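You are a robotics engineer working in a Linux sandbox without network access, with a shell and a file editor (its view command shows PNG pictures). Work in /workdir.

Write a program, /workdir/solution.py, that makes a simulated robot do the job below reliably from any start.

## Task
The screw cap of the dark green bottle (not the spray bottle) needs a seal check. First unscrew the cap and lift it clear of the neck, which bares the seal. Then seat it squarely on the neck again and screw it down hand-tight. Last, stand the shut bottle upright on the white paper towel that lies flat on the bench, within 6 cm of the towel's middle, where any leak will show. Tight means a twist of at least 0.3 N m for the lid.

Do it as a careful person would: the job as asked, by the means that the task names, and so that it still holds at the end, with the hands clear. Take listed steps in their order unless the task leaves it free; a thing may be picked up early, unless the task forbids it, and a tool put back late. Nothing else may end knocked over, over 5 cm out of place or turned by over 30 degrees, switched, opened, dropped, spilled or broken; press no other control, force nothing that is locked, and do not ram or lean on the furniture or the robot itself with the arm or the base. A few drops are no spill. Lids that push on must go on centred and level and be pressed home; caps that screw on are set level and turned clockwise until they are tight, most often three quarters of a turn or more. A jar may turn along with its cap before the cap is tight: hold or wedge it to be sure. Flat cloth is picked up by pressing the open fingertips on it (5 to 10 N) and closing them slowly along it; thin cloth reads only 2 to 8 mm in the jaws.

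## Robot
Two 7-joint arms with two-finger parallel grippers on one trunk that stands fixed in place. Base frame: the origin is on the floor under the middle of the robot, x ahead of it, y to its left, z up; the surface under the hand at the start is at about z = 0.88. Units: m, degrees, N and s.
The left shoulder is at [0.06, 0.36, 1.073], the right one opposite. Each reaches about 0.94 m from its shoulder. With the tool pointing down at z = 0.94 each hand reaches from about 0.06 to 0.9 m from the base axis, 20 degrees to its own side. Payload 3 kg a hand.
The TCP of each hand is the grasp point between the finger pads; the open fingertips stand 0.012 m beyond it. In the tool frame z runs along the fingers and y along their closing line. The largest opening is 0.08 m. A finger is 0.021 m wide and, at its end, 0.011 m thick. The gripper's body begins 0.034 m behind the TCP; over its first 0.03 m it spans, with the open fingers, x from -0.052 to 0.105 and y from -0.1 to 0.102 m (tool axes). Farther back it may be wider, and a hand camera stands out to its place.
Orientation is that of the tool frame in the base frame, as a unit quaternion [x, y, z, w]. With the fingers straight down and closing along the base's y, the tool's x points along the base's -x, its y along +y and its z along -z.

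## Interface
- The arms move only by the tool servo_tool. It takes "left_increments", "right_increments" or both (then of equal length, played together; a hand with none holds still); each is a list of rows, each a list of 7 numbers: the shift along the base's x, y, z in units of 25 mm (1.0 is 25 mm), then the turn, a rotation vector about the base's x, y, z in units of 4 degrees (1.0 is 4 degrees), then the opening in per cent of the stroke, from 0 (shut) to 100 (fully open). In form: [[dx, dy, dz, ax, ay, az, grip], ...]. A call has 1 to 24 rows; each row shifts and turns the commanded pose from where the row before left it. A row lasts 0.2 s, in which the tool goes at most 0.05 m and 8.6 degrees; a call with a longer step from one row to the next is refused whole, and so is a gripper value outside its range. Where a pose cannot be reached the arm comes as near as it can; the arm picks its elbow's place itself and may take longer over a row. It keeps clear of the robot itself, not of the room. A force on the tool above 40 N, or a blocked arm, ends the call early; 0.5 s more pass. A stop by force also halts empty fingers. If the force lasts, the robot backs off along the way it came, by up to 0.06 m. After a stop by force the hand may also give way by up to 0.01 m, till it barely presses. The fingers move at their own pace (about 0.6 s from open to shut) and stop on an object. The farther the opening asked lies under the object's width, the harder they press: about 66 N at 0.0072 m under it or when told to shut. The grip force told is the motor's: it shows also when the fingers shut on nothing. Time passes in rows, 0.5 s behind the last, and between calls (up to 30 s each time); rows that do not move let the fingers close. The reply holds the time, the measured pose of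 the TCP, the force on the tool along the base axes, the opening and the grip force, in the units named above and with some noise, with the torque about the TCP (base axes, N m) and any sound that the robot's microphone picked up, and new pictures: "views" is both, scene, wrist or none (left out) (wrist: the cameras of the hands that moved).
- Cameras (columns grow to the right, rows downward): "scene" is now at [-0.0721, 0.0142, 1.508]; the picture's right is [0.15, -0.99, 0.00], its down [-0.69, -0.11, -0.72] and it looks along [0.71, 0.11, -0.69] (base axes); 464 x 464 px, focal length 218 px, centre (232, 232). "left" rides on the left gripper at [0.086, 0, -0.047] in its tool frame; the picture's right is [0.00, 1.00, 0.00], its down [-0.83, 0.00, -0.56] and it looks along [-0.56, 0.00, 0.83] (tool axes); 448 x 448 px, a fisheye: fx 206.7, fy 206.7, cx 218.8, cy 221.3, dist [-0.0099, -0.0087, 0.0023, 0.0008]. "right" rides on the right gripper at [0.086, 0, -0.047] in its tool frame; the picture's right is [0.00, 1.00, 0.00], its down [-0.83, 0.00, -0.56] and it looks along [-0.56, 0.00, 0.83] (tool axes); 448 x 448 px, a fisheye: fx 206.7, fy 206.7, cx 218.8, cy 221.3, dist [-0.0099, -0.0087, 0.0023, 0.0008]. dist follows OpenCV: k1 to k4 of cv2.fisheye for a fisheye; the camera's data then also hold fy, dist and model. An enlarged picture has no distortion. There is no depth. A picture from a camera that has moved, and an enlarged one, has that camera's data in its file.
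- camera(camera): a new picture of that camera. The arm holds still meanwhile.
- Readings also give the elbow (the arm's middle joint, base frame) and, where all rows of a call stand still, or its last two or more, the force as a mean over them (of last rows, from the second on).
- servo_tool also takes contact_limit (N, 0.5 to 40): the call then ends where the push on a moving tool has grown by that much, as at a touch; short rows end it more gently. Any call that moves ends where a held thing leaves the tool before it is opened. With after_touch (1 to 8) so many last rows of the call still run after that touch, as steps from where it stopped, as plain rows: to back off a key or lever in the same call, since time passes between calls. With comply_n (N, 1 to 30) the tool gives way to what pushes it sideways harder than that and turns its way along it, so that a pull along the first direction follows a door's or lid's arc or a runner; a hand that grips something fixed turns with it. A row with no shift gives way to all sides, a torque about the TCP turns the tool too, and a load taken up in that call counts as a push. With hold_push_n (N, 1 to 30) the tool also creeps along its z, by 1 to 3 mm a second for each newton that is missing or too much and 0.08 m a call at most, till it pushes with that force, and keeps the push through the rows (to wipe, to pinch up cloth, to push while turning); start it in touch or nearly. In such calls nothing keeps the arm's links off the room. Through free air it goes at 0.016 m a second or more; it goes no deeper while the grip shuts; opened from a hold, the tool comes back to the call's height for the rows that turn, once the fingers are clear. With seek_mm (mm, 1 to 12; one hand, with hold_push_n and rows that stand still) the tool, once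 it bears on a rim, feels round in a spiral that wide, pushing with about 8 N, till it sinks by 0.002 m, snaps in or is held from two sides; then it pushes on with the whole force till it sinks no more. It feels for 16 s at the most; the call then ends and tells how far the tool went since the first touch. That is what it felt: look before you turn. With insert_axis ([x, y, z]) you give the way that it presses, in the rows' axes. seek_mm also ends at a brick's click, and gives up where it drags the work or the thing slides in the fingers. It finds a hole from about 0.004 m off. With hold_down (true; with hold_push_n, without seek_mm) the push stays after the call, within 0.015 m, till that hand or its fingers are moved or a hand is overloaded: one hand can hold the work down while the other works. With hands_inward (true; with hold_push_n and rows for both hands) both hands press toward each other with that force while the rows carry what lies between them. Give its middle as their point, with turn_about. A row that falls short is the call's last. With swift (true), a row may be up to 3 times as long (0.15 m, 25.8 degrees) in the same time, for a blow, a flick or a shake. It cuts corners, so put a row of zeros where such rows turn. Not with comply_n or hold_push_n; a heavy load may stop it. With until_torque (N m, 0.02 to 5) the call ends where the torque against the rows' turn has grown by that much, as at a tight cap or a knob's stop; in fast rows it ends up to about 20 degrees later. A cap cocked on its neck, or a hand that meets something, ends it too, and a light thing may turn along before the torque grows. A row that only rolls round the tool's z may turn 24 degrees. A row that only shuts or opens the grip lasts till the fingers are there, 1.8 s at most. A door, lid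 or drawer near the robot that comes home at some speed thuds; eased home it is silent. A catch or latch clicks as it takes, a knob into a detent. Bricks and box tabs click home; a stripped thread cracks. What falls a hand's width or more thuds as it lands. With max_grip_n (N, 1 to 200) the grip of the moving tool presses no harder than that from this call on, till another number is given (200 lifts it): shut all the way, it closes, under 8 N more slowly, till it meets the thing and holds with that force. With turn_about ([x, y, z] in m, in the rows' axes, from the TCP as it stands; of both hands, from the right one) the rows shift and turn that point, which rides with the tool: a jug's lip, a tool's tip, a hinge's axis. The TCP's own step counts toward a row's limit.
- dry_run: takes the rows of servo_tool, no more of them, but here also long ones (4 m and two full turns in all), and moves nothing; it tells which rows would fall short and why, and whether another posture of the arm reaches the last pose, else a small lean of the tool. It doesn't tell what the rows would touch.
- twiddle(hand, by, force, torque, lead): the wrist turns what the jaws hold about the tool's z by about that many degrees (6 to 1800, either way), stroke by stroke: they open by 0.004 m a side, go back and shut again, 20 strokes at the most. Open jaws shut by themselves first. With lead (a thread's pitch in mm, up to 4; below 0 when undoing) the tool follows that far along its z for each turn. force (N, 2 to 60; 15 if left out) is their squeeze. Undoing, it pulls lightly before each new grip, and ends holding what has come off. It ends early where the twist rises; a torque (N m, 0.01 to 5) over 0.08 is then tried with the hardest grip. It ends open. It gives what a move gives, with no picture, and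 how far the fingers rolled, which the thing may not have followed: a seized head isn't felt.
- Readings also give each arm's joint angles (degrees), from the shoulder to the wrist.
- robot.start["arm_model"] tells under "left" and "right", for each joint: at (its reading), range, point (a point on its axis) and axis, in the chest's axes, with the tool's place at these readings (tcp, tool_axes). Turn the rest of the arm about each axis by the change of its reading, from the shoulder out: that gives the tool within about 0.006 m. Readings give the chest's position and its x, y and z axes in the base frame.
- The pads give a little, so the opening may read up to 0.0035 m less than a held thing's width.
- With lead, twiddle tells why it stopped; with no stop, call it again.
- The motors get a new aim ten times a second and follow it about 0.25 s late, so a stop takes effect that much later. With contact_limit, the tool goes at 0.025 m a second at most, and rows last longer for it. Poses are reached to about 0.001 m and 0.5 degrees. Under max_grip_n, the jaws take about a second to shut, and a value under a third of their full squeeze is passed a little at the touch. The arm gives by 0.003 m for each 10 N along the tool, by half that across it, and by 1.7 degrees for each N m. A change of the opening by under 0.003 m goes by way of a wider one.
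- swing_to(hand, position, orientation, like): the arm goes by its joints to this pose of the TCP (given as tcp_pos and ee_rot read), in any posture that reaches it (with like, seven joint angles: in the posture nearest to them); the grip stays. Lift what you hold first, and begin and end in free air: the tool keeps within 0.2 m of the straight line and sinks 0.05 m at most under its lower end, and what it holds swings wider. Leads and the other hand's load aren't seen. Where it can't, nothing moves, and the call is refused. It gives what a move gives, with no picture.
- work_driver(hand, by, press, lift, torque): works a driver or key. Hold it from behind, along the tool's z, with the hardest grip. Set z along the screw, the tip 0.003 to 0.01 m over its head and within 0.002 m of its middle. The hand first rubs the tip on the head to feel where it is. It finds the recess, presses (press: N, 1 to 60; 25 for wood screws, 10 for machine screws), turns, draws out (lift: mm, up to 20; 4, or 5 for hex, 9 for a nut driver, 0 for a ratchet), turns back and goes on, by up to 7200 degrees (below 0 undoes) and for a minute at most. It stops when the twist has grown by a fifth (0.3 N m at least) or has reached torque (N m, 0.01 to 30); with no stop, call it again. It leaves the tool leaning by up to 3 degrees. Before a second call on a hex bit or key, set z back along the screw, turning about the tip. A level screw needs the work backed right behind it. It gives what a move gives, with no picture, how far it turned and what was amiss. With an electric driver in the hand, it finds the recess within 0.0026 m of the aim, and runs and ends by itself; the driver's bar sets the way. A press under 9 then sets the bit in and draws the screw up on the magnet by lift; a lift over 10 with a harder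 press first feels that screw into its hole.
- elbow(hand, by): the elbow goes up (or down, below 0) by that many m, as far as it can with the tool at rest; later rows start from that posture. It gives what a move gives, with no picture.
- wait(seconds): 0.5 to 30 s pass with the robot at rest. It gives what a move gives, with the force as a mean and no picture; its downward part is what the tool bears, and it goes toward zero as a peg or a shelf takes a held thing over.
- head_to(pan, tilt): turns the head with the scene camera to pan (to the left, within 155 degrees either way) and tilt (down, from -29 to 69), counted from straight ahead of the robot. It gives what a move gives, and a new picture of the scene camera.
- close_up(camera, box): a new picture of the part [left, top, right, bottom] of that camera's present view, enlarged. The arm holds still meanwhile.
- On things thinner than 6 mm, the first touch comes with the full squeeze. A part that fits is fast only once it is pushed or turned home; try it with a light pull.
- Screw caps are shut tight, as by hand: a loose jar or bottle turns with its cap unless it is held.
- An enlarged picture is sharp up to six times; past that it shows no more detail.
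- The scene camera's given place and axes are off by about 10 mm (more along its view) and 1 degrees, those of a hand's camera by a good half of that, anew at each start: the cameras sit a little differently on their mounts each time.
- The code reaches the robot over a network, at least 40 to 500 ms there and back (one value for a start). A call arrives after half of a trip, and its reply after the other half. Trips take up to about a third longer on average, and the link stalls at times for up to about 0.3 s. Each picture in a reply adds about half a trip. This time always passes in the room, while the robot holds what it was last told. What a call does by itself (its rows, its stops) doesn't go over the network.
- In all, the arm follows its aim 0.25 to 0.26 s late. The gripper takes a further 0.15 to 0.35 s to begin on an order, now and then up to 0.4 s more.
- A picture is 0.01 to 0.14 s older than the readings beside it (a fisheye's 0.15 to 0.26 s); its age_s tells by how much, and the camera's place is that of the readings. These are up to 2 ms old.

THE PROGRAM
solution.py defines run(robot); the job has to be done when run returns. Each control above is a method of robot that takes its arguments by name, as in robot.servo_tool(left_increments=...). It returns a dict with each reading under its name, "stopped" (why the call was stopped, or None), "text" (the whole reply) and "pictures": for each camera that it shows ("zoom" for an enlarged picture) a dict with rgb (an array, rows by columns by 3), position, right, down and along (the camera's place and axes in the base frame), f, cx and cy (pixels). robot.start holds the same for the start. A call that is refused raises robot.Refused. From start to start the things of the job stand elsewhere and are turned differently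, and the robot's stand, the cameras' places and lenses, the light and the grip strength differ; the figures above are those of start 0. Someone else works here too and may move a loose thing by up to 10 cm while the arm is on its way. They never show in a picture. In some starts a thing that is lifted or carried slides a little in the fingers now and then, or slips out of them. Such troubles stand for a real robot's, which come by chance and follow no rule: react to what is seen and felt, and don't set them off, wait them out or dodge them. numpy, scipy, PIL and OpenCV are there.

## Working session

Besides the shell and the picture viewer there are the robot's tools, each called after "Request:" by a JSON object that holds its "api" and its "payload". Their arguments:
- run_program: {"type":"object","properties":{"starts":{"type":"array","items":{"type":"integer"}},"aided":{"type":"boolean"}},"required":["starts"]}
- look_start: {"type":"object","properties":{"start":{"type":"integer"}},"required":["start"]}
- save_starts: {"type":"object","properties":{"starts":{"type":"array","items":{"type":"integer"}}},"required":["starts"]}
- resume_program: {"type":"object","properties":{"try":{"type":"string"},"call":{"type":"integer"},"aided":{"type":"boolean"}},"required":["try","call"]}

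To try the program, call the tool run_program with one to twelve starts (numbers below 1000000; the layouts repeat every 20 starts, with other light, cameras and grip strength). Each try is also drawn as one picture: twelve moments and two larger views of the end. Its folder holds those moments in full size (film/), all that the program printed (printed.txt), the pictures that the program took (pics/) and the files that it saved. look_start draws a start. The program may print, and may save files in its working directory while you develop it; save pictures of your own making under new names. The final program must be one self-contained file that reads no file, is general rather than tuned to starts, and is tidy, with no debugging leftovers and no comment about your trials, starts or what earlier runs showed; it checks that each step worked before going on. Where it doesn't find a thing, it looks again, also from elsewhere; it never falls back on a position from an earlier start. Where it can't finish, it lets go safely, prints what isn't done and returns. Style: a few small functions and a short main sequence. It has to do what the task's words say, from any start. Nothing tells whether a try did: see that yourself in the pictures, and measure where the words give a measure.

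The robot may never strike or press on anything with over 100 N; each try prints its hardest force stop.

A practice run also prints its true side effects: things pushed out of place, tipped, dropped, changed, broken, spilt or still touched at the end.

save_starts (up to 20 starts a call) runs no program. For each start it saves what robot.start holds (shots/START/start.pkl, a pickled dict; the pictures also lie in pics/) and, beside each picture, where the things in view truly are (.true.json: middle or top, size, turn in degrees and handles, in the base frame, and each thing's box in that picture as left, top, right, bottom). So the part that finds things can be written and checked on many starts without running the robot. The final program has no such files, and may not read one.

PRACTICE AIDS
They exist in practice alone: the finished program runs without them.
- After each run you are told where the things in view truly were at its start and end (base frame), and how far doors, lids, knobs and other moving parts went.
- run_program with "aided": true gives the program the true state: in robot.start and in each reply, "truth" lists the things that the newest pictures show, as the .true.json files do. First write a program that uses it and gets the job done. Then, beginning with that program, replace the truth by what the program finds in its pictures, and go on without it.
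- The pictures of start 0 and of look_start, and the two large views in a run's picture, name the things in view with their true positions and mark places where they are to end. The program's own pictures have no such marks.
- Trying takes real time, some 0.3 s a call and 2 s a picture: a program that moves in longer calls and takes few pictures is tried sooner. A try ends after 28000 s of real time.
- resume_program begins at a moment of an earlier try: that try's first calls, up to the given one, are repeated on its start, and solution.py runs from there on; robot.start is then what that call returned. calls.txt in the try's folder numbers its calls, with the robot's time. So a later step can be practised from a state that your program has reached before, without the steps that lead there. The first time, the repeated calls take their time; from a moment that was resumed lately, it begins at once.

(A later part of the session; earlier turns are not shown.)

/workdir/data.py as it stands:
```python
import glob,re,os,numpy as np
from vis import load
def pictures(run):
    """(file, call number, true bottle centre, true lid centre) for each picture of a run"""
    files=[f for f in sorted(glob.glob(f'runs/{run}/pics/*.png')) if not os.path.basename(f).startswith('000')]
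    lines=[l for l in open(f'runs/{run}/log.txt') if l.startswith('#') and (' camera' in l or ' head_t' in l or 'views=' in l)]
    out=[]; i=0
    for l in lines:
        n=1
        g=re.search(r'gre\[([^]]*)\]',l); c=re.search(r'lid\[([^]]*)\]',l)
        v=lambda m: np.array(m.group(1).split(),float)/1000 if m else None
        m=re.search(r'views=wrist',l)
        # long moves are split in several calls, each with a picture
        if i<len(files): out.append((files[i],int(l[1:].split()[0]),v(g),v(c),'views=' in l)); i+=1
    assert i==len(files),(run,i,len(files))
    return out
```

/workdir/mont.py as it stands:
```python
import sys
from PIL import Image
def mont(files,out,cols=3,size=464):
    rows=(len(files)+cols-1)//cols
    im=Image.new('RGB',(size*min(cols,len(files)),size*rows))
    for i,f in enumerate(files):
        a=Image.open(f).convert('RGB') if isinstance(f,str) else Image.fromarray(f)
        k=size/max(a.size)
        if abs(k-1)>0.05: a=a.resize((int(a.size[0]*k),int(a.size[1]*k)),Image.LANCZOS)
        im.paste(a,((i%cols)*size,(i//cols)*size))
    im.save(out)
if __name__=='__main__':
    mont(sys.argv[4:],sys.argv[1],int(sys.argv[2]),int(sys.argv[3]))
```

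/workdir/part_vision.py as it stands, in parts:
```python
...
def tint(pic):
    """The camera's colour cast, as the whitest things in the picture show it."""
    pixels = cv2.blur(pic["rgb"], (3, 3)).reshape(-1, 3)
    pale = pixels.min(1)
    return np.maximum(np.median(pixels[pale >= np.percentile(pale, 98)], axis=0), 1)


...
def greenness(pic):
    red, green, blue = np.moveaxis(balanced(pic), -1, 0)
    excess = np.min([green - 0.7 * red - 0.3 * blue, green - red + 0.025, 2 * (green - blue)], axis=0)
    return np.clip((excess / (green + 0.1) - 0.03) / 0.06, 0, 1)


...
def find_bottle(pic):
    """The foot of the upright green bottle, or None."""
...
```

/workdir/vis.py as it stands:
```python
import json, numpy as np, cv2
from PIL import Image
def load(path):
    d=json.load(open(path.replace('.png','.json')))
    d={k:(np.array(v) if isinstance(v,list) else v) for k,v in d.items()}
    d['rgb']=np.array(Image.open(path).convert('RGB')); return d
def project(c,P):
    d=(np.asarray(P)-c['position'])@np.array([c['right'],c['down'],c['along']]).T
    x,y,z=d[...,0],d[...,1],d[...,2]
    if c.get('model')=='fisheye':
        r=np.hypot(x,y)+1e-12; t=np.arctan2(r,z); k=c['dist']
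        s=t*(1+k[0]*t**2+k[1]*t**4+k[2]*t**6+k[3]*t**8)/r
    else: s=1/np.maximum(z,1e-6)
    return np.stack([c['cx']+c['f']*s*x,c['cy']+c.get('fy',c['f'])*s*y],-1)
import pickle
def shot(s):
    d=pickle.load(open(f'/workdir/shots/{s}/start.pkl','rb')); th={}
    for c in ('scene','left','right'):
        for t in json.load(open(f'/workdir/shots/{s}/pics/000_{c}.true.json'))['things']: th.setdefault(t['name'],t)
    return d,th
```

```bash
cd /workdir && python -c "
from vis import shot
d,_=shot(0); m=d['arm_model']; print(type(m['left']), list(m['left']) if isinstance(m['left'],dict) else len(m['left']))
for h in ('left','right'): print(h, m[h]['range'] if isinstance(m[h],dict) and 'range' in m[h] else m[h])
" | cut -c1-400; ./lg 013_start39 44 49 140; cat > t6.py <<'E'
from data import *; import part_vision as V, cv2, sys
from mont import mont
ims=[]
for run in ('013_start28','013_start39','011_start8'):
  T=V.tint(load(f'runs/{run}/pics/000_right.png')); L=[]
  for f,n,g,c,v in pictures(run):
    if 'right' in f and not v:
        p=load(f); p['tint']=T
        if abs(p['position'][2]-1.187)<0.006: V.find_bottle(p); L.append((max(o for _,o in V.FITS),f,p))
  o,f,p=min(L,key=lambda x:x[0]); print(o,f)
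  ims+=[p['rgb'][100:330,100:330], np.repeat((V.greenness(p)*255).astype(np.uint8)[100:330,100:330,None],3,-1)]
mont(ims,'m.png',6,230)
E
python t6.py
```

```text
<class 'dict'> ['at', 'range', 'point', 'axis', 'slides', 'tcp', 'tool_axes']
left [[-164.0, 164.0], [-99.0, 99.0], [-164.0, 164.0], [6.0, 174.0], [-164.0, 164.0], [-33.0, 179.0], [-209.0, 119.0]]
right [[-164.0, 164.0], [-99.0, 99.0], [-164.0, 164.0], [6.0, 174.0], [-164.0, 164.0], [-33.0, 179.0], [-209.0, 119.0]]
#44 cam right gre[485 -16 971] y-81.0 t0 lid[485 -16 1058] y-81.0 t0
   find_bottle [ 0.4829 -0.0123  0.8666]
#45 127s R p[481.9 -12.1 1139.6] F[0.1 0.1 0.8] T[-0.01 -0.02 -0.01] o80.1/0 w-134 
#46 cam right gre[485 -16 971] y-81.0 t0 lid[485 -16 1058] y-81.0 t0
   find_bottle None
   sight_bottle None
#47 130s R p[420.8 -271.0 1209.6] F[-0.6 0.9 -0.8] T[0.04 0.03 0.00] o80.1/0 w-158 
Not done: no hold on the bottle
#48 cam left gre[485 -16 971] y-81.0 t0 lid[485 -16 1058] y-81.0 t0
#49 cam right gre[485 -16 971] y-81.0 t0 lid[485 -16 1058] y-81.0 t0
0.790093044015536 runs/013_start28/pics/013_right.png
0.8580063040727922 runs/013_start39/pics/013_right.png
0.8499231645609507 runs/011_start8/pics/017_right.png
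```

View /workdir/m.png

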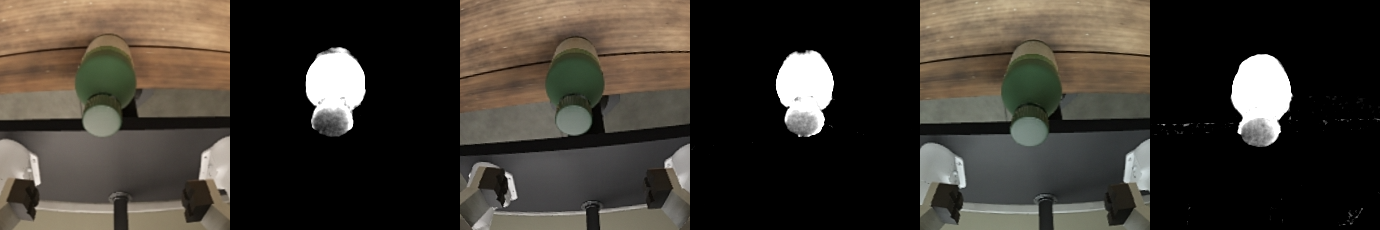

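```bash
cd /workdir && cat > final.py <<'E'
"""Seal check on the green bottle.

The left hand holds the bottle by its body, the right hand takes the cap off and screws it down
again, and the left hand stands the bottle on the paper towel. Lengths are in m, angles in degrees.
"""
import cv2
import numpy as np
from scipy.optimize import least_squares
from scipy.spatial.transform import Rotation

UP = np.array([0.0, 0.0, 1.0])
SHOULDER = {"left": np.array([0.06, 0.36]), "right": np.array([0.06, -0.36])}
BENCH = 0.88
SEARCH = np.array([[0.20, -0.60], [0.92, 0.60]])  # corners of the bench's part within reach
TOWEL_SIZE = (0.23, 0.205)
# Outline of the bottle above its label: heights over its foot, and the radii there.
HEIGHTS = np.linspace(0.085, 0.186, 51)
RADII = np.interp(HEIGHTS, [0.115, 0.122, 0.130, 0.150, 0.161, 0.168, 0.170],
                  [0.032, 0.031, 0.0277, 0.017, 0.0125, 0.013, 0.0148])
CAP_GRIP, FETCH_GRIP, HOLD_GRIP, CARRY_GRIP = 0.180, 0.174, 0.075, 0.090  # over the foot
CAP_WIDTH, BODY_WIDTH = 0.0283, 0.0622  # as the shut jaws read them
PITCH = 0.004
TIGHT = 0.5  # N m


class Failed(Exception):
    """A step could not be done."""


# ---------------------------------------------------------------- seeing

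def axes(pic):
    return np.array([pic["right"], pic["down"], pic["along"]])


def bend(pic, angle):
    """Distance from the picture's centre, in focal lengths, of a ray at this angle to the axis."""
    if pic.get("model") != "fisheye":
        return np.tan(np.minimum(angle, 1.5))
    return angle * np.polyval([*pic["dist"][::-1], 1], angle ** 2)


def project(pic, points):
    x, y, z = np.moveaxis((points - pic["position"]) @ axes(pic).T, -1, 0)
    side = np.hypot(x, y) + 1e-9
    scale = pic["f"] * bend(pic, np.arctan2(side, z)) / side
    return pic["cx"] + scale * x, pic["cy"] + scale * y


def rays(pic, cols, rows):
    x, y = (cols - pic["cx"]) / pic["f"], (rows - pic["cy"]) / pic["f"]
    side, angles = np.hypot(x, y) + 1e-9, np.linspace(0, 1.5, 600)
    angle = np.interp(side, bend(pic, angles), angles)
    return np.stack([x, y, side / np.tan(angle)], -1) @ axes(pic)


def at_height(pic, ray, z):
    """Where falling rays cross the level z."""
    length = (z - pic["position"][2]) / np.minimum(ray[..., 2], -0.01)
    return pic["position"][:2] + ray[..., :2] * length[..., None]


def tint(pic):
    """The camera's colour cast, as the whitest things in the picture show it."""
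    pixels = cv2.blur(pic["rgb"], (3, 3)).reshape(-1, 3)
    pale = pixels.min(1)
    return np.maximum(np.median(pixels[pale >= np.percentile(pale, 98)], axis=0), 1)


def balanced(pic):
    """The picture without its colour cast, scaled so that its brightest things read 1."""
    rgb = cv2.GaussianBlur(np.float32(pic["rgb"] / pic["tint"]), (0, 0), 0.6)
    return rgb / max(np.percentile(rgb.min(-1), 97.5), 0.01)


def greenness(pic):
    red, green, blue = np.moveaxis(balanced(pic), -1, 0)
    excess = np.min([green - 0.7 * red - 0.3 * blue, green - red + 0.025, 2 * (green - blue)], axis=0)
    return np.clip((excess / (green + 0.1) - 0.03) / 0.06, 0, 1)


def fit_bottle(pic, green, box, guess):
    """Fits the upright bottle's outline to the green in a box; gives its foot and the overlap."""
    left, top, width, height = box
    pad, stride = 3 + max(width, height) // 5, 1 + max(width, height) // 70
    rows, cols = np.mgrid[max(top - pad, 0):min(top + height + pad, green.shape[0]):stride,
                          max(left - pad, 0):min(left + width + pad, green.shape[1]):stride].reshape(2, -1)
    ray, seen = rays(pic, cols, rows)[:, None], green[rows, cols]
    soft = stride * np.linalg.norm(guess + 0.14 * UP - pic["position"]) / pic["f"]

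    def gaps(foot):
        return np.linalg.norm(at_height(pic, ray, foot[2] + HEIGHTS) - foot[:2], axis=-1) - RADII

    def outline(foot):
        return 0.5 - 0.5 * np.tanh(gaps(foot).min(1) / soft)

    def fit(start, used):
        return least_squares(lambda foot: np.r_[(outline(foot) - seen)[used], (foot[2] - BENCH) / 0.01],
                             start, x_scale=0.002, max_nfev=20).x

    foot = fit(guess, slice(None))
    # The upright wall mirrors the bench, so the last word goes to the shoulder and the cap.
    foot = fit(foot, HEIGHTS[gaps(foot).argmin(1)] > 0.112)
    drawn = outline(foot)
    return foot, np.minimum(drawn, seen).sum() / np.maximum(drawn, seen).sum()


def find_bottle(pic):
    """The foot of the upright green bottle, or None."""
    green = greenness(pic)
    mask = cv2.morphologyEx(np.uint8(green > 0.5), cv2.MORPH_CLOSE, np.ones((5, 5)))
    _, _, boxes, middles = cv2.connectedComponentsWithStats(mask)
    best, best_overlap = None, 0.65
    for box, middle in zip(boxes[1:], middles[1:]):
        spot = at_height(pic, rays(pic, *middle), BENCH + 0.125)
        area = box[4] * (np.linalg.norm(above(spot, 0.125) - pic["position"]) / pic["f"]) ** 2
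        if 0.0015 < area < 0.014 and np.all((SEARCH[0] < spot) & (spot < SEARCH[1])):
            foot, overlap = fit_bottle(pic, green, box[:4], above(spot, 0))
            if overlap > best_overlap and abs(foot[2] - BENCH) < 0.05:
                best, best_overlap = foot, overlap
    return best


def find_towel(pic, near=(0.65, 0.0), reach=0.35, cell=0.005):
    """The middle of the white sheet of the towel's size within reach of a place, or None."""
    rgb = balanced(pic)
    pale = rgb.min(-1)
    white = np.clip((pale / (rgb.max(-1) + 1e-3) - 0.74) / 0.1, 0, 1) * np.clip((pale - 0.35) / 0.15, 0, 1)
    x, y = np.mgrid[-reach - 0.2:reach + 0.2:cell, -reach - 0.2:reach + 0.2:cell]
    places = np.stack([x + near[0], y + near[1], np.full_like(x, BENCH + 0.005)], -1)
    plan = cv2.remap(np.float32(white), *np.float32(project(pic, places)), cv2.INTER_LINEAR)
    u, v = np.mgrid[-40:41, -40:41] * cell
    score = np.zeros_like(plan)
    for turn in np.radians(np.arange(0, 180, 7.5)):
        outside = np.maximum(abs(u * np.cos(turn) + v * np.sin(turn)) - TOWEL_SIZE[0] / 2,
                             abs(v * np.cos(turn) - u * np.sin(turn)) - TOWEL_SIZE[1] / 2)
        sheet, border = outside < 0, (outside > 0.005) & (outside < 0.035)
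        score = np.maximum(score, cv2.filter2D(plan, -1, sheet / sheet.sum() - border / border.sum()))
    score[np.hypot(x, y) > reach] = 0
    return places.reshape(-1, 3)[score.argmax()] if score.max() > 0.6 else None


# ---------------------------------------------------------------- moving

def apart(a, b):
    """The level distance of two places; endless if one was not found."""
    return np.inf if a is None or b is None else np.linalg.norm(a[:2] - b[:2])


def above(spot, height):
    return np.r_[spot[:2], BENCH + height]


def behind(spot, rot, gap, height):
    return above(spot - gap * rot.apply(UP), height)


def level(heading):
    """The hand's orientation with level fingers and its camera on top."""
    ahead = np.array([np.cos(np.radians(heading)), np.sin(np.radians(heading)), 0])
    return Rotation.from_matrix(np.c_[UP, np.cross(ahead, UP), ahead])


class Arm:
    """One arm with its hand and camera; both arms share the newest readings."""

    def __init__(self, robot, readings, side):
        self.robot, self.readings, self.side = robot, readings, side
        self.grip = 100
        self.loose = 100 if side == "left" else 55  # the right fingers work beside the left camera
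        self.tint = tint(robot.start["pictures"][side])
        self.offset = np.zeros(3)  # error of the camera's place, in tool axes

    def read(self, name):
        return np.array(self.readings[f"{self.side}_{name}"])

    pos = property(lambda self: self.read("tcp_pos"))
    rot = property(lambda self: Rotation.from_quat(self.read("ee_rot")))
    plumb = property(lambda self: Rotation.align_vectors([-UP], [self.rot.apply(UP)])[0] * self.rot)
    wrist = property(lambda self: self.read("joint angles")[6])
    twist = property(lambda self: self.read("ft_torque")[2])

    def holds(self, width):
        return abs(self.read("opening") - width) < 0.0025

    def picture(self):
        pic = self.robot.camera(camera=self.side)["pictures"][self.side]
        return dict(pic, tint=self.tint, position=pic["position"] + self.rot.apply(self.offset))

    def step(self, shift=(0, 0, 0), turn=(0, 0, 0), grip=None, speed=0.15, spin=40, rest=2, **options):
        """Shifts and turns the tool evenly; gives the reason if it was stopped."""
        shift, turn = np.array(shift, float), np.array(turn, float)
        self.grip = self.grip if grip is None else grip
        count = int(np.ceil(5 * max(np.linalg.norm(shift) / speed, np.linalg.norm(turn) / spin, 1e-3)))
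        rows = [[*(shift / count / 0.025).tolist(), *(turn / count / 4).tolist(), self.grip]] * count
        rows += [[0] * 6 + [self.grip]] * rest
        for first in range(0, len(rows), 24):
            reply = self.robot.servo_tool(**{f"{self.side}_increments": rows[first:first + 24]}, **options)
            self.readings.update(reply)
            if reply["stopped"]:
                return reply["stopped"]
        return None

    def turn_for(self, rot):
        return np.zeros(3) if rot is None else (rot * self.rot.inv()).as_rotvec(degrees=True)

    def go(self, pos, rot=None, **options):
        return self.step(pos - self.pos, self.turn_for(rot), **options)

    def roll_to(self, angle):
        """Winds the wrist of the downward hand to this joint angle."""
        if abs(angle - self.wrist) > 3:
            self.step(turn=UP * (angle - self.wrist) * (1 if self.side == "left" else -1), spin=100)

    def rise(self, height):
        if self.pos[2] < BENCH + height - 0.005:
            self.go(above(self.pos, height))

    def withdraw(self):
        self.step(-0.05 * self.rot.apply(UP), speed=0.06)
        self.rise(0.26)

    def set_down(self, depth):
        """Lowers what the hand holds till it stands, and lets go."""
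        if self.read("opening") > 0.01:
            self.step(-UP * depth, contact_limit=4)
        self.step(grip=self.loose)

    def park(self):
        """Takes the hand out of the head camera's view of the bench."""
        spot = np.array([0.45, 1.2 * SHOULDER[self.side][1], 1.25])
        if apart(self.pos, spot) > 0.01:
            self.rise(0.34)
            if self.rot.apply(UP)[2] < -0.9:
                self.roll_to(0)
            self.go(spot, Rotation.from_quat([0, 1, 0, 0]), grip=100, speed=0.2)


def step_aside(right, spot):
    """Takes the right hand to where it sees the spot and leaves room for the left hand."""
    right.rise(0.26)
    right.go(above(np.minimum(spot[:2] - [0.08, 0.17], [0.70, 0]), 0.33), right.plumb, grip=100)


def carry(arm, spot, width, lift, rot=None):
    """Takes the bottle toward the spot for as long as the grip stays sound, and sets it down there."""
    arm.step(grip=0)
    opening = arm.read("opening")
    if arm.holds(width):
        stopped = arm.step(UP * lift, speed=0.05)
        count = int(apart(arm.pos, spot) / 0.05) + 1
        way, turn = (spot - arm.pos) * [1, 1, 0], arm.turn_for(rot)
        for _ in range(count):
            if stopped or abs(arm.read("opening") - opening) > 0.0015:
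                break
            stopped = arm.step(way / count, turn / count, rest=0, contact_limit=6)
        arm.set_down(lift + 0.01)
    else:
        arm.step(grip=100)


# ---------------------------------------------------------------- finding

def views(right):
    """Pictures of the bench from more and more places."""
    robot = right.robot
    for pan, tilt in ((0, 40), (-20, 45), (20, 45)):
        pic = robot.head_to(pan=pan, tilt=tilt)["pictures"]["scene"]
        yield dict(pic, tint=tint(robot.start["pictures"]["scene"]))
        right.park()
    for y in (-0.2, 0.1):
        right.go(np.array([0.55, y, 1.28]))
        yield right.picture()


def survey(right, find, name):
    """The rough place of a thing."""
    for pic in views(right):
        found = find(pic)
        if found is not None:
            return found
    raise Failed(f"the {name} is nowhere to be seen")


def hover(arm, foot):
    """Centres the downward hand over the bottle; gives the bottle's foot, or None if it is lost."""
    for _ in range(5):
        arm.go(above(foot, 0.26), arm.plumb)
        seen = find_bottle(arm.picture())
        if seen is None:
            arm.roll_to(arm.wrist - 90 if arm.wrist > -100 else 105)
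        elif apart(seen, arm.pos) < 0.008:
            return seen
        else:
            foot = seen
    return None


def sight_bottle(arm, foot):
    """Looks from all sides, which gives the exact foot and the camera's error; None if they disagree."""
    arm.offset = np.zeros(3)
    arm.go(np.r_[foot[:2], arm.pos[2]], arm.plumb, grip=100)
    if hover(arm, foot) is None:
        return None
    terms, feet = [], []
    for angle in (-165, -75, 15, 105):
        arm.roll_to(angle)
        seen = find_bottle(arm.picture())
        if seen is not None:
            terms.append(np.c_[np.eye(3), -arm.rot.as_matrix()[:, :2]])
            feet.append(seen)
    if len(feet) < 3:
        return None
    answer = np.linalg.lstsq(np.concatenate(terms), np.concatenate(feet), rcond=None)[0]
    if abs(np.array(terms) @ answer - feet)[:, :2].max() > 0.003:
        return None
    arm.offset = np.r_[answer[3:], answer[2] - BENCH]
    return above(answer, 0)


def peer(left, foot, rot):
    """The bottle's foot as the level left hand sees it from behind and above, or None."""
    left.go(behind(foot, rot, 0.09, 0.28), rot)
    return find_bottle(left.picture())


def sight_towel(right, towel):
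    """The towel's middle as seen from close by."""
    for _ in range(3):
        step_aside(right, towel)
        seen = find_towel(right.picture(), towel, 0.2)
        if seen is not None:
            return seen
        towel = survey(right, find_towel, "towel")
    raise Failed("the towel is not seen from close by")


# ---------------------------------------------------------------- taking hold

def fetch(arm, foot, spot):
    """Moves the bottle by its cap to a spot where both hands can work on it."""
    arm.go(above(foot, 0.21), arm.plumb)
    still_there = apart(find_bottle(arm.picture()), foot) < 0.01
    if still_there and not arm.go(above(foot, FETCH_GRIP), arm.plumb, contact_limit=6):
        carry(arm, spot, CAP_WIDTH, 0.015)
    arm.withdraw()


def reach_round(left, foot, rot, height):
    """Slides the open level hand round the bottle; tells if the way was free."""
    return not (left.go(behind(foot, rot, 0.06, height), rot, contact_limit=5)
                or left.go(above(foot, height), rot, contact_limit=5))


def clasp(left, right, foot):
    """Shuts the left hand round the bottle while the right camera watches; tells if it holds."""
    step_aside(right, foot)
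    x, y = foot[:2] - SHOULDER["left"]
    rot = level(min(np.degrees(np.arctan2(y, x)) - 30, -65 if foot[0] > 0.5 else -78))
    glimpse = peer(left, foot, rot)
    if apart(glimpse, foot) > 0.03 or left.go(behind(foot, rot, 0.09, HOLD_GRIP), rot, contact_limit=5):
        return False
    seen = hover(right, foot)
    if apart(seen, foot) > 0.006:
        return False
    if reach_round(left, seen, rot, HOLD_GRIP) and apart(find_bottle(right.picture()), left.pos) < 0.004:
        left.step(grip=0)
        if left.holds(BODY_WIDTH):
            left.offset += rot.inv().apply((seen - glimpse) * [1, 1, 0])
            return True
        left.step(grip=100)
    left.go(behind(foot, rot, 0.09, HOLD_GRIP), speed=0.06)
    return False


def hold_bottle(left, right, towel):
    """Ends with the bottle standing in the left hand, well short of the things round the towel."""
    for _ in range(6):
        left.park()
        foot = survey(right, find_bottle, "green bottle")
        arm = right
        if apart(foot, SHOULDER["right"]) > max(0.70, apart(foot, SHOULDER["left"])):
            arm = left
            right.park()
        foot = sight_bottle(arm, foot)
        if foot is not None:
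            spot = above(np.clip(foot[:2], [0.41, -0.15], [np.clip(towel[0] - 0.23, 0.45, 0.54), 0.15]), 0)
            if arm is left or apart(foot, spot) > 0.04:
                fetch(arm, foot, spot)
            elif clasp(left, right, foot):
                return
        step_aside(right, np.array([0.5, -0.1]))
    raise Failed("the left hand gets no hold on the bottle")


# ---------------------------------------------------------------- the cap

def grip_cap(right, cap, angle):
    """Shuts the fingers on the cap with the wrist wound to this angle."""
    right.step(grip=right.loose, rest=0)
    right.roll_to(angle)
    right.go(cap, right.plumb)
    right.step(grip=0)
    if not right.holds(CAP_WIDTH):
        raise Failed("the cap is not between the fingers")


def unscrew(left, right):
    """Turns the cap till a light pull lifts it; gives the place where it sat."""
    foot = hover(right, left.pos)
    if apart(foot, left.pos) > 0.01:
        raise Failed("the cap is not over the left hand")
    cap = above(foot, CAP_GRIP)
    right.roll_to(105)
    right.go(cap + UP * 0.03, right.plumb, grip=60)
    if right.go(cap, right.plumb, contact_limit=6):
        raise Failed("something is in the way of the cap")
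    for _ in range(4):
        grip_cap(right, cap, 105)
        for angle, spin in ((30, 25), (275, 70)):
            right.step(UP * PITCH * angle / 360, UP * angle, spin=spin)
        if not right.step(UP * 0.012, contact_limit=8):
            return cap
    raise Failed("the cap does not come off")


def lift_and_seat(right, cap):
    """Lifts the loose cap clear and sets it on the neck again; gives its place there."""
    right.step(UP * 0.045, speed=0.05, rest=4)
    right.step(-UP * 0.025, speed=0.05)
    if not right.holds(CAP_WIDTH):
        raise Failed("the cap has slipped from the fingers")
    right.go(cap - UP * 0.002, right.plumb, contact_limit=3)
    for reach in (7, 11):
        on_rim = right.pos[2] > cap[2] + 0.006
        if on_rim:
            right.step(rest=5, hold_push_n=5, seek_mm=reach)
    return np.r_[right.pos[:2], cap[2] + 0.002]


def screw_down(right, cap):
    """Turns the cap till it is tight; gives the angle that took, or 0 if it never got tight."""
    turned = 0
    for _ in range(3):
        grip_cap(right, cap, -200)
        for _ in range(20):
            if right.wrist > 85 or right.twist >= TIGHT:
                break
            if right.step(turn=-UP * min(95 - right.wrist, 150), rest=0, hold_push_n=4, until_torque=0.2):
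                # The last bit goes in small steps, with the twist read at rest.
                for _ in range(8):
                    if right.wrist < 112 and right.twist < TIGHT:
                        right.step(turn=-UP * 4, spin=10, rest=3)
        turned += right.wrist + 200
        if right.twist >= TIGHT:
            return turned
    return 0


def check_seal(left, right):
    """Cap off and on again; a cap that binds within half a turn is cocked and is set anew."""
    for _ in range(3):
        cap = unscrew(left, right)
        turned = screw_down(right, lift_and_seat(right, cap))
        right.step(grip=right.loose)
        right.withdraw()
        if turned > 180 and left.holds(BODY_WIDTH):
            return
    raise Failed("the cap does not go on square and tight")


# ---------------------------------------------------------------- the towel

def stand_on_towel(left, right, towel):
    """Sets the bottle down, looks with the hand clear, and takes it again if it stands off the middle."""
    right.roll_to(0)
    towel = sight_towel(right, towel)
    # A higher grip keeps the hand's underside over the low things beside the towel.
    left.step(grip=100)
    left.go(above(left.pos, CARRY_GRIP), speed=0.05)
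    for _ in range(5):
        carry(left, towel, BODY_WIDTH, 0.04, level(-55))
        foot, rot = left.pos, left.rot
        left.withdraw()
        foot = peer(left, foot, rot)
        if foot is None:
            foot = peer(left, survey(right, find_bottle, "upright bottle"), rot)
        towel = sight_towel(right, towel)
        if apart(foot, towel) < 0.04:
            return
        foot = None if foot is None else peer(left, foot, rot)
        if foot is None or not reach_round(left, foot, rot, CARRY_GRIP):
            break
    raise Failed("the bottle cannot be brought to the towel's middle")


def run(robot):
    readings = dict(robot.start)
    left, right = Arm(robot, readings, "left"), Arm(robot, readings, "right")
    to_do = ["take the cap off and screw it down again", "stand the bottle on the towel"]
    try:
        left.park()
        towel = survey(right, find_towel, "towel")
        hold_bottle(left, right, towel)
        check_seal(left, right)
        to_do.pop(0)
        stand_on_towel(left, right, towel)
    except (Failed, robot.Refused) as trouble:
        print(f"Not done: {'; '.join(to_do)} ({trouble}).")
        for arm in (right, left):
            if arm.grip == 0:
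                arm.set_down(0.07)
            arm.withdraw()
E
cat > part_inject.py <<'E'

_run2 = _run
def _run(robot):
    b = [t for t in robot.start["truth"] if t["name"] == "green cleaner bottle"][0]["centre"]
    mode = {469: "A", 541: "B", 451: "C", 549: "D", 411: "E", 486: "F", 614: "G", 481: "H"}.get(round(b[0] * 1000))
    print("MODE", mode)
    G = globals()
    def once(name, change):
        fn = G[name]; done = []
        def call(*a, **k):
            if done: return fn(*a, **k)
            done.append(1); print("INJECT", name); return change(fn, *a, **k)
        G[name] = call
    if mode == "A": once("sight_bottle", lambda fn, arm, foot: fn(arm, foot + [0.06, 0.09, 0]))
    if mode == "B": once("clasp", lambda fn, l, r, foot: fn(l, r, foot + [-0.015, 0.012, 0]))
    if mode == "C": once("sight_towel", lambda fn, r, t: fn(r, t) + [-0.03, -0.07, 0])
    if mode == "G": once("fetch", lambda fn, arm, foot, spot: fn(arm, foot + [-0.02, 0.035, 0], spot))
    if mode == "F": once("screw_down", lambda fn, r, c: fn(r, c) * 0)
    if mode == "E": SHOULDER["right"] = SHOULDER["right"] + [0, -0.04]
    if mode == "H":
        def fail(fn, right, cap):
            right.step(UP * 0.04); raise Failed("made-up trouble")
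        once("lift_and_seat", fail)
    if mode == "D":
        step = Arm.step; n = [0]
        def dropping(self, *a, **k):
            if self.side == "left" and k.get("contact_limit") == 6:
                n[0] += 1
                if n[0] == 3:
                    print("INJECT drop"); step(self, grip=88, rest=0); self.grip = 0
            return step(self, *a, **k)
        Arm.step = dropping
    _run2(robot)
E
cat final.py part_dev.py part_inject.py > solution.py && sed -i 's/^def run(robot):\n    np.set//' solution.py && python -c "import solution" && wc -l final.py && awk 'length>110' final.py | wc -l
```

```text
513 final.py
0
```

Request:
{"api": "run_program", "payload": {"starts": [40,41,42,43,44,45,46,53], "aided": true}}

```text
start 40: the program ran to its end; ended at 156 s after 72 calls; force stops 0; side effects: none; picture: runs/014_start40/film.png
truly, at the start (base frame, m): green cleaner bottle middle [0.469, 0.013, 0.971], turned -45.0 degrees; paper towel middle [0.702, -0.011, 0.886]; hand brush middle [0.6, -0.35, 0.919], turned 88.0 degrees; kitchen scale tare button middle [0.714, -0.255, 0.899], slid to -0.0 (shut 0.0, open 0.002); lid middle [0.469, 0.013, 1.058], turned -45.0 degrees; kitchen scale middle [0.8, -0.2, 0.889], turned -90.0 degrees; steel joint pin middle [0.72, 0.451, 0.926], turned 0.0 degrees; felt buffing pad middle [0.63, 0.24, 0.902], turned 0.0 degrees; cork sanding block middle [0.64, 0.37, 0.893], turned 75.0 degrees; steel joint pin middle [0.72, 0.477, 0.926], turned 0.0 degrees; pliers middle [0.737, -0.442, 0.888], turned 70.0 degrees; mixing cup middle [0.77, 0.32, 0.905], turned 0.0 degrees; brass joint pin middle [0.72, 0.503, 0.926], turned 0.0 degrees; paper towel roll sheet middle [1.032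, 0.18, 1.303]; wax tin lid middle [0.74, 0.14, 0.905], turned 0.0 degrees; resin pump middle [0.978, 0.268, 1.043], slid to -0.0 (shut 0.0, open 0.018)
truly, at the end (base frame, m): green cleaner bottle middle [0.706, -0.018, 0.972], turned -31.0 degrees; paper towel middle [0.702, -0.011, 0.885]; lid middle [0.706, -0.018, 1.059], turned 11.0 degrees; wax tin lid middle [0.74, 0.14, 0.905], turned 0.0 degrees; tin of cue wax middle [0.74, 0.14, 0.892], turned 0.0 degrees; hand brush middle [0.6, -0.35, 0.919], turned 88.0 degrees; felt buffing pad middle [0.63, 0.24, 0.902], turned 0.0 degrees; kitchen scale tare button middle [0.714, -0.255, 0.899], slid to -0.0 (shut 0.0, open 0.002); mixing cup middle [0.86, 0.01, 0.905], turned 0.0 degrees; hardener pump middle [0.978, 0.142, 1.043], slid to -0.0 (shut 0.0, open 0.018); kitchen scale middle [0.8, -0.2, 0.889], turned -90.0 degrees; mixing cup middle [0.93, 0.0, 0.905], turned 0.0 degrees; mixing cup middle [0.77, 0.32, 0.905], turned 0.0 degrees; resin pump middle [0.978, 0.268, 1.043], slid to -0.0 (shut 0.0, open 0.018); cork sanding block middle [0.64, 0.37, 0.893], turned 75.0 degrees; isopropyl alcohol bottle trigger middle [1.052, -0.02, 1.06], turned to -0.0 degrees (shut 0.0, open 20.0)
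truly, parts that move: kitchen scale tare button slides from 0 (shut) to 2 (open) mm: -0 at the start, -0 to -0 on the way, -0 at the end; resin pump slides from 0 (shut) to 18 (open) mm: -0 at the start, -0 to -0 on the way, -0 at the end; clamp jaw turns from -25 (shut) to 20 (open) degrees: -0.3 at the start, -0.3 to -0.3 on the way, -0.3 at the end; readout unit button slides from 0 (shut) to 2 (open) mm: -0 at the start, -0 to -0 on the way, -0 at the end; readout on-off button slides from 0 (shut) to 2 (open) mm: -0 at the start, -0 to -0 on the way, -0 at the end; clamp jaw turns from -23 (shut) to 20 (open) degrees: -0.9 at the start, -0.9 to -0.9 on the way, -0.9 at the end; three-wing lock knob turns from 0 (shut) to 120 (open) degrees: 0 at the start, 0 to 0 on the way, 0 at the end; hardener pump slides from 0 (shut) to 18 (open) mm: -0 at the start, -0 to -0 on the way, -0 at the end

start 41: the program ran to its end; ended at 326 s after 124 calls; force stops 0; side effects: none; picture: runs/014_start41/film.png
truly, at the start (base frame, m): green cleaner bottle middle [0.541, -0.086, 0.971], turned -170.0 degrees; paper towel middle [0.702, -0.011, 0.886]; lid middle [0.541, -0.086, 1.058], turned -170.0 degrees; hand brush middle [0.6, -0.35, 0.919], turned 88.0 degrees; felt buffing pad middle [0.63, 0.24, 0.902], turned 0.0 degrees; wax tin lid middle [0.74, 0.14, 0.905], turned 0.0 degrees; tin of cue wax middle [0.74, 0.14, 0.892], turned 0.0 degrees; cork sanding block middle [0.64, 0.37, 0.893], turned 75.0 degrees; mixing cup middle [0.77, 0.32, 0.905], turned 0.0 degrees
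truly, at the end (base frame, m): green cleaner bottle middle [0.707, -0.013, 0.972], turned -146.0 degrees; paper towel middle [0.702, -0.012, 0.885]; lid middle [0.707, -0.013, 1.059], turned -105.0 degrees; wax tin lid middle [0.74, 0.14, 0.905], turned 0.0 degrees; tin of cue wax middle [0.74, 0.14, 0.892], turned 0.0 degrees; hand brush middle [0.6, -0.35, 0.919], turned 88.0 degrees; felt buffing pad middle [0.63, 0.24, 0.902], turned 0.0 degrees; kitchen scale tare button middle [0.714, -0.255, 0.899], slid to -0.0 (shut 0.0, open 0.002); mixing cup middle [0.86, 0.01, 0.905], turned 0.0 degrees; hardener pump middle [0.978, 0.142, 1.043], slid to -0.0 (shut 0.0, open 0.018); kitchen scale middle [0.8, -0.2, 0.889], turned -90.0 degrees; mixing cup middle [0.93, 0.0, 0.905], turned 0.0 degrees; mixing cup middle [0.77, 0.32, 0.905], turned 0.0 degrees; resin pump middle [0.978, 0.268, 1.043], slid to -0.0 (shut 0.0, open 0.018); cork sanding block middle [0.64, 0.37, 0.893], turned 75.0 degrees; isopropyl alcohol bottle trigger middle [1.052, -0.02, 1.06], turned to -0.0 degrees (shut 0.0, open 20.0)
truly, parts that move: clamp jaw turns from -23 (shut) to 20 (open) degrees: -0.9 at the start, -0.9 to -0.9 on the way, -0.9 at the end; clamp jaw turns from -25 (shut) to 20 (open) degrees: -0.3 at the start, -0.3 to -0.3 on the way, -0.3 at the end; clamp jaw turns from -23 (shut) to 20 (open) degrees: -0.9 at the start, -0.9 to -0.9 on the way, -0.9 at the end; three-wing lock knob turns from 0 (shut) to 120 (open) degrees: 0 at the start, 0 to 0 on the way, 0 at the end; cross slide slides from 0 (shut) to 8 (open) mm: -0 at the start, -0 to -0 on the way, -0 at the end; kitchen scale tare button slides from 0 (shut) to 2 (open) mm: -0 at the start, -0 to -0 on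 the way, -0 at the end; hardener pump slides from 0 (shut) to 18 (open) mm: -0 at the start, -0 to -0 on the way, -0 at the end; isopropyl alcohol bottle trigger turns from 0 (shut) to 20 (open) degrees: -0 at the start, -0 to -0 on the way, -0 at the end

start 42: the program ran to its end; ended at 191 s after 90 calls; force stops 0; side effects: none; picture: runs/014_start42/film.png
truly, at the start (base frame, m): green cleaner bottle middle [0.451, -0.071, 0.971], turned 173.0 degrees; paper towel middle [0.802, 0.039, 0.886]; lid middle [0.451, -0.071, 1.058], turned 173.0 degrees; hand brush middle [0.7, -0.3, 0.919], turned 88.0 degrees; felt buffing pad middle [0.73, 0.29, 0.902], turned 0.0 degrees; wax tin lid middle [0.84, 0.19, 0.905], turned 0.0 degrees
truly, at the end (base frame, m): green cleaner bottle middle [0.809, 0.025, 0.972], turned -158.0 degrees; paper towel middle [0.801, 0.037, 0.884]; lid middle [0.809, 0.025, 1.059], turned -116.0 degrees; wax tin lid middle [0.84, 0.19, 0.905], turned 0.0 degrees; tin of cue wax middle [0.84, 0.19, 0.892], turned 0.0 degrees; hand brush middle [0.7, -0.3, 0.919], turned 88.0 degrees; felt buffing pad middle [0.73, 0.29, 0.902], turned 0.0 degrees; mixing cup middle [0.96, 0.06, 0.905], turned 0.0 degrees; kitchen scale tare button middle [0.814, -0.205, 0.899], slid to -0.0 (shut 0.0, open 0.002); hardener pump middle [1.078, 0.192, 1.043], slid to -0.0 (shut 0.0, open 0.018); kitchen scale middle [0.9, -0.15, 0.889], turned -90.0 degrees; mixing cup middle [1.03, 0.05, 0.905], turned 0.0 degrees; mixing cup middle [0.87, 0.37, 0.905], turned 0.0 degrees; resin pump middle [1.078, 0.318, 1.043], slid to -0.0 (shut 0.0, open 0.018); cork sanding block middle [0.74, 0.42, 0.893], turned 75.0 degrees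; isopropyl alcohol bottle trigger middle [1.152, 0.03, 1.06], turned to -0.0 degrees (shut 0.0, open 20.0)
truly, parts that move: clamp jaw turns from -25 (shut) to 20 (open) degrees: -0.3 at the start, -0.3 to -0.3 on the way, -0.3 at the end; kitchen scale tare button slides from 0 (shut) to 2 (open) mm: -0 at the start, -0 to -0 on the way, -0 at the end; hardener pump slides from 0 (shut) to 18 (open) mm: -0 at the start, -0 to -0 on the way, -0 at the end; isopropyl alcohol bottle trigger turns from 0 (shut) to 20 (open) degrees: -0 at the start, -0 to -0 on the way, -0 at the end; resin pump slides from 0 (shut) to 18 (open) mm: -0 at the start, -0 to -0 on the way, -0 at the end

start 43: the program ran to its end; ended at 193 s after 90 calls; force stops 0; side effects: none; picture: runs/014_start43/film.png
truly, at the start (base frame, m): green cleaner bottle middle [0.549, -0.138, 0.971], turned -44.0 degrees; paper towel middle [0.802, 0.039, 0.886]; lid middle [0.549, -0.138, 1.058], turned -44.0 degrees; hand brush middle [0.7, -0.3, 0.919], turned 88.0 degrees; felt buffing pad middle [0.73, 0.29, 0.902], turned 0.0 degrees; wax tin lid middle [0.84, 0.19, 0.905], turned 0.0 degrees; cork sanding block middle [0.74, 0.42, 0.893], turned 75.0 degrees; tin of cue wax middle [0.84, 0.19, 0.892], turned 0.0 degrees
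truly, at the end (base frame, m): green cleaner bottle middle [0.802, 0.035, 0.972], turned -20.0 degrees; paper towel middle [0.802, 0.039, 0.885]; lid middle [0.802, 0.035, 1.059], turned 21.0 degrees; wax tin lid middle [0.84, 0.19, 0.905], turned 0.0 degrees; tin of cue wax middle [0.84, 0.19, 0.892], turned 0.0 degrees; hand brush middle [0.7, -0.3, 0.919], turned 88.0 degrees; felt buffing pad middle [0.73, 0.29, 0.902], turned 0.0 degrees; mixing cup middle [0.96, 0.06, 0.905], turned 0.0 degrees; kitchen scale tare button middle [0.814, -0.205, 0.899], slid to -0.0 (shut 0.0, open 0.002); hardener pump middle [1.078, 0.192, 1.043], slid to -0.0 (shut 0.0, open 0.018); kitchen scale middle [0.9, -0.15, 0.889], turned -90.0 degrees; mixing cup middle [0.87, 0.37, 0.905], turned 0.0 degrees; mixing cup middle [1.03, 0.05, 0.905], turned 0.0 degrees; resin pump middle [1.078, 0.318, 1.043], slid to -0.0 (shut 0.0, open 0.018); cork sanding block middle [0.74, 0.42, 0.893], turned 75.0 degrees; epoxy hardener bottle middle [1.1, 0.192, 0.946], turned 90.0 degrees
truly, parts that move: clamp jaw turns from -25 (shut) to 20 (open) degrees: -0.3 at the start, -0.3 to -0.3 on the way, -0.3 at the end; kitchen scale tare button slides from 0 (shut) to 2 (open) mm: -0 at the start, -0 to -0 on the way, -0 at the end; hardener pump slides from 0 (shut) to 18 (open) mm: -0 at the start, -0 to -0 on the way, -0 at the end; isopropyl alcohol bottle trigger turns from 0 (shut) to 20 (open) degrees: -0 at the start, -0 to -0 on the way, -0 at the end; resin pump slides from 0 (shut) to 18 (open) mm: -0 at the start, -0 to -0 on the way, -0 at the end

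start 44: the program ran to its end; ended at 226 s after 101 calls; force stops 0; side effects: none; picture: runs/014_start44/film.png
truly, at the start (base frame, m): green cleaner bottle middle [0.411, 0.218, 0.971], turned -134.0 degrees; paper towel middle [0.702, 0.089, 0.886]; lid middle [0.411, 0.218, 1.058], turned -134.0 degrees; hand brush middle [0.6, -0.25, 0.919], turned 88.0 degrees; felt buffing pad middle [0.63, 0.34, 0.902], turned 0.0 degrees; cork sanding block middle [0.64, 0.47, 0.893], turned 75.0 degrees; kitchen scale middle [0.8, -0.1, 0.889], turned -90.0 degrees
truly, at the end (base frame, m): green cleaner bottle middle [0.702, 0.088, 0.972], turned -114.0 degrees; paper towel middle [0.701, 0.088, 0.885]; lid middle [0.702, 0.088, 1.059], turned -72.0 degrees; wax tin lid middle [0.74, 0.24, 0.905], turned 0.0 degrees; tin of cue wax middle [0.74, 0.24, 0.892], turned 0.0 degrees; hand brush middle [0.6, -0.25, 0.919], turned 88.0 degrees; felt buffing pad middle [0.63, 0.34, 0.902], turned 0.0 degrees; kitchen scale tare button middle [0.714, -0.155, 0.899], slid to -0.0 (shut 0.0, open 0.002); mixing cup middle [0.86, 0.11, 0.905], turned 0.0 degrees; hardener pump middle [0.978, 0.242, 1.043], slid to -0.0 (shut 0.0, open 0.018); kitchen scale middle [0.8, -0.1, 0.889], turned -90.0 degrees; mixing cup middle [0.77, 0.42, 0.905], turned 0.0 degrees; mixing cup middle [0.93, 0.1, 0.905], turned 0.0 degrees; resin pump middle [0.978, 0.368, 1.043], slid to -0.0 (shut 0.0, open 0.018); cork sanding block middle [0.64, 0.47, 0.893], turned 75.0 degrees; epoxy hardener bottle middle [1.0, 0.242, 0.946], turned 90.0 degrees
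truly, parts that move: kitchen scale tare button slides from 0 (shut) to 2 (open) mm: -0 at the start, -0 to -0 on the way, -0 at the end; hardener pump slides from 0 (shut) to 18 (open) mm: -0 at the start, -0 to -0 on the way, -0 at the end; isopropyl alcohol bottle trigger turns from 0 (shut) to 20 (open) degrees: -0 at the start, -0 to -0 on the way, -0 at the end; resin pump slides from 0 (shut) to 18 (open) mm: -0 at the start, -0 to -0 on the way, -0 at the end

start 45: the program ran to its end; ended at 244 s after 97 calls; force stops 0; side effects: none; picture: runs/014_start45/film.png
truly, at the start (base frame, m): green cleaner bottle middle [0.486, -0.074, 0.971], turned 78.0 degrees; paper towel middle [0.752, 0.039, 0.886]; lid middle [0.486, -0.074, 1.058], turned 77.0 degrees; hand brush middle [0.65, -0.3, 0.919], turned 88.0 degrees; felt buffing pad middle [0.68, 0.29, 0.902], turned 0.0 degrees
truly, at the end (base frame, m): green cleaner bottle middle [0.75, 0.042, 0.972], turned 101.0 degrees; paper towel middle [0.752, 0.039, 0.885]; lid middle [0.75, 0.042, 1.059], turned -177.0 degrees; wax tin lid middle [0.79, 0.19, 0.905], turned 0.0 degrees; tin of cue wax middle [0.79, 0.19, 0.892], turned 0.0 degrees; hand brush middle [0.65, -0.3, 0.919], turned 88.0 degrees; felt buffing pad middle [0.68, 0.29, 0.902], turned 0.0 degrees; kitchen scale tare button middle [0.764, -0.205, 0.899], slid to -0.0 (shut 0.0, open 0.002); mixing cup middle [0.91, 0.06, 0.905], turned 0.0 degrees; hardener pump middle [1.028, 0.192, 1.043], slid to -0.0 (shut 0.0, open 0.018); kitchen scale middle [0.85, -0.15, 0.889], turned -90.0 degrees; mixing cup middle [0.82, 0.37, 0.905], turned 0.0 degrees; mixing cup middle [0.98, 0.05, 0.905], turned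 0.0 degrees; resin pump middle [1.028, 0.318, 1.043], slid to -0.0 (shut 0.0, open 0.018); cork sanding block middle [0.69, 0.42, 0.893], turned 75.0 degrees; epoxy hardener bottle middle [1.05, 0.192, 0.946], turned 90.0 degrees
truly, parts that move: clamp jaw turns from -25 (shut) to 20 (open) degrees: -0.3 at the start, -0.3 to -0.3 on the way, -0.3 at the end; clamp jaw turns from -23 (shut) to 20 (open) degrees: -0.9 at the start, -0.9 to -0.9 on the way, -0.9 at the end; kitchen scale tare button slides from 0 (shut) to 2 (open) mm: -0 at the start, -0 to -0 on the way, -0 at the end; hardener pump slides from 0 (shut) to 18 (open) mm: -0 at the start, -0 to -0 on the way, -0 at the end; isopropyl alcohol bottle trigger turns from 0 (shut) to 20 (open) degrees: -0 at the start, -0 to -0 on the way, -0 at the end; resin pump slides from 0 (shut) to 18 (open) mm: -0 at the start, -0 to -0 on the way, -0 at the end

start 46: the program ran to its end; ended at 126 s after 45 calls; force stops 0; side effects: none; picture: runs/014_start46/film.png
truly, at the start (base frame, m): green cleaner bottle middle [0.481, 0.02, 0.971], turned -35.0 degrees; paper towel middle [0.752, 0.089, 0.886]; lid middle [0.481, 0.02, 1.058], turned -35.0 degrees; felt buffing pad middle [0.68, 0.34, 0.902], turned 0.0 degrees; cork sanding block middle [0.69, 0.47, 0.893], turned 75.0 degrees; hand brush middle [0.65, -0.25, 0.919], turned 88.0 degrees; wax tin lid middle [0.79, 0.24, 0.905], turned 0.0 degrees; steel joint pin middle [0.77, 0.551, 0.926], turned 0.0 degrees; mixing cup middle [0.82, 0.42, 0.905], turned 0.0 degrees; tin of cue wax middle [0.79, 0.24, 0.892], turned 0.0 degrees; steel joint pin middle [0.77, 0.577, 0.926], turned 0.0 degrees
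truly, at the end (base frame, m): green cleaner bottle middle [0.483, 0.021, 0.971], turned -34.0 degrees; paper towel middle [0.752, 0.089, 0.886]; lid middle [0.365, -0.12, 0.888], turned -35.0 degrees; hand brush middle [0.65, -0.25, 0.919], turned 88.0 degrees; kitchen scale tare button middle [0.764, -0.155, 0.899], slid to -0.0 (shut 0.0, open 0.002); felt buffing pad middle [0.68, 0.34, 0.902], turned 0.0 degrees
truly, parts that move: kitchen scale tare button slides from 0 (shut) to 2 (open) mm: -0 at the start, -0 to -0 on the way, -0 at the end
Not done: take the cap off and screw it down again; stand the bottle on the towel (made-up trouble).

start 53: the program ran to its end; ended at 294 s after 119 calls; force stops 0; side effects: none; picture: runs/014_start53/film.png
truly, at the start (base frame, m): green cleaner bottle middle [0.614, -0.279, 0.971], turned 1.0 degrees; paper towel middle [0.802, -0.011, 0.886]; lid middle [0.614, -0.279, 1.058], turned 0.0 degrees; felt buffing pad middle [0.73, 0.24, 0.902], turned 0.0 degrees; wax tin lid middle [0.84, 0.14, 0.905], turned 0.0 degrees; tin of cue wax middle [0.84, 0.14, 0.892], turned 0.0 degrees; hand brush middle [0.7, -0.35, 0.919], turned 88.0 degrees; cork sanding block middle [0.74, 0.37, 0.893], turned 75.0 degrees
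truly, at the end (base frame, m): green cleaner bottle middle [0.806, -0.003, 0.972], turned 24.0 degrees; paper towel middle [0.802, -0.01, 0.886]; lid middle [0.806, -0.003, 1.059], turned 66.0 degrees; wax tin lid middle [0.84, 0.14, 0.905], turned 0.0 degrees; tin of cue wax middle [0.84, 0.14, 0.892], turned 0.0 degrees; hand brush middle [0.7, -0.35, 0.919], turned 88.0 degrees; felt buffing pad middle [0.73, 0.24, 0.902], turned 0.0 degrees; mixing cup middle [0.96, 0.01, 0.905], turned 0.0 degrees; kitchen scale tare button middle [0.814, -0.255, 0.899], slid to -0.0 (shut 0.0, open 0.002); hardener pump middle [1.078, 0.142, 1.043], slid to -0.0 (shut 0.0, open 0.018); mixing cup middle [0.87, 0.32, 0.905], turned 0.0 degrees; kitchen scale middle [0.9, -0.2, 0.889], turned -90.0 degrees; mixing cup middle [1.03, 0.0, 0.905], turned 0.0 degrees; resin pump middle [1.078, 0.268, 1.043], slid to -0.0 (shut 0.0, open 0.018); cork sanding block middle [0.74, 0.37, 0.893], turned 75.0 degrees; epoxy hardener bottle middle [1.1, 0.142, 0.946], turned 90.0 degrees
truly, parts that move: clamp jaw turns from -23 (shut) to 20 (open) degrees: -0.9 at the start, -0.9 to -0.9 on the way, -0.9 at the end; clamp jaw turns from -25 (shut) to 20 (open) degrees: -0.3 at the start, -0.3 to -0.3 on the way, -0.3 at the end; three-wing lock knob turns from 0 (shut) to 120 (open) degrees: 0 at the start, 0 to 0 on the way, 0 at the end; clamp jaw turns from -23 (shut) to 20 (open) degrees: -0.9 at the start, -0.9 to -0.9 on the way, -0.9 at the end; kitchen scale tare button slides from 0 (shut) to 2 (open) mm: -0 at the start, -0 to -0 on the way, -0 at the end; hardener pump slides from 0 (shut) to 18 (open) mm: -0 at the start, -0 to -0 on the way, -0 at the end; isopropyl alcohol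 bottle trigger turns from 0 (shut) to 20 (open) degrees: -0 at the start, -0 to -0 on the way, -0 at the end; resin pump slides from 0 (shut) to 18 (open) mm: -0 at the start, -0 to -0 on the way, -0 at the end
```

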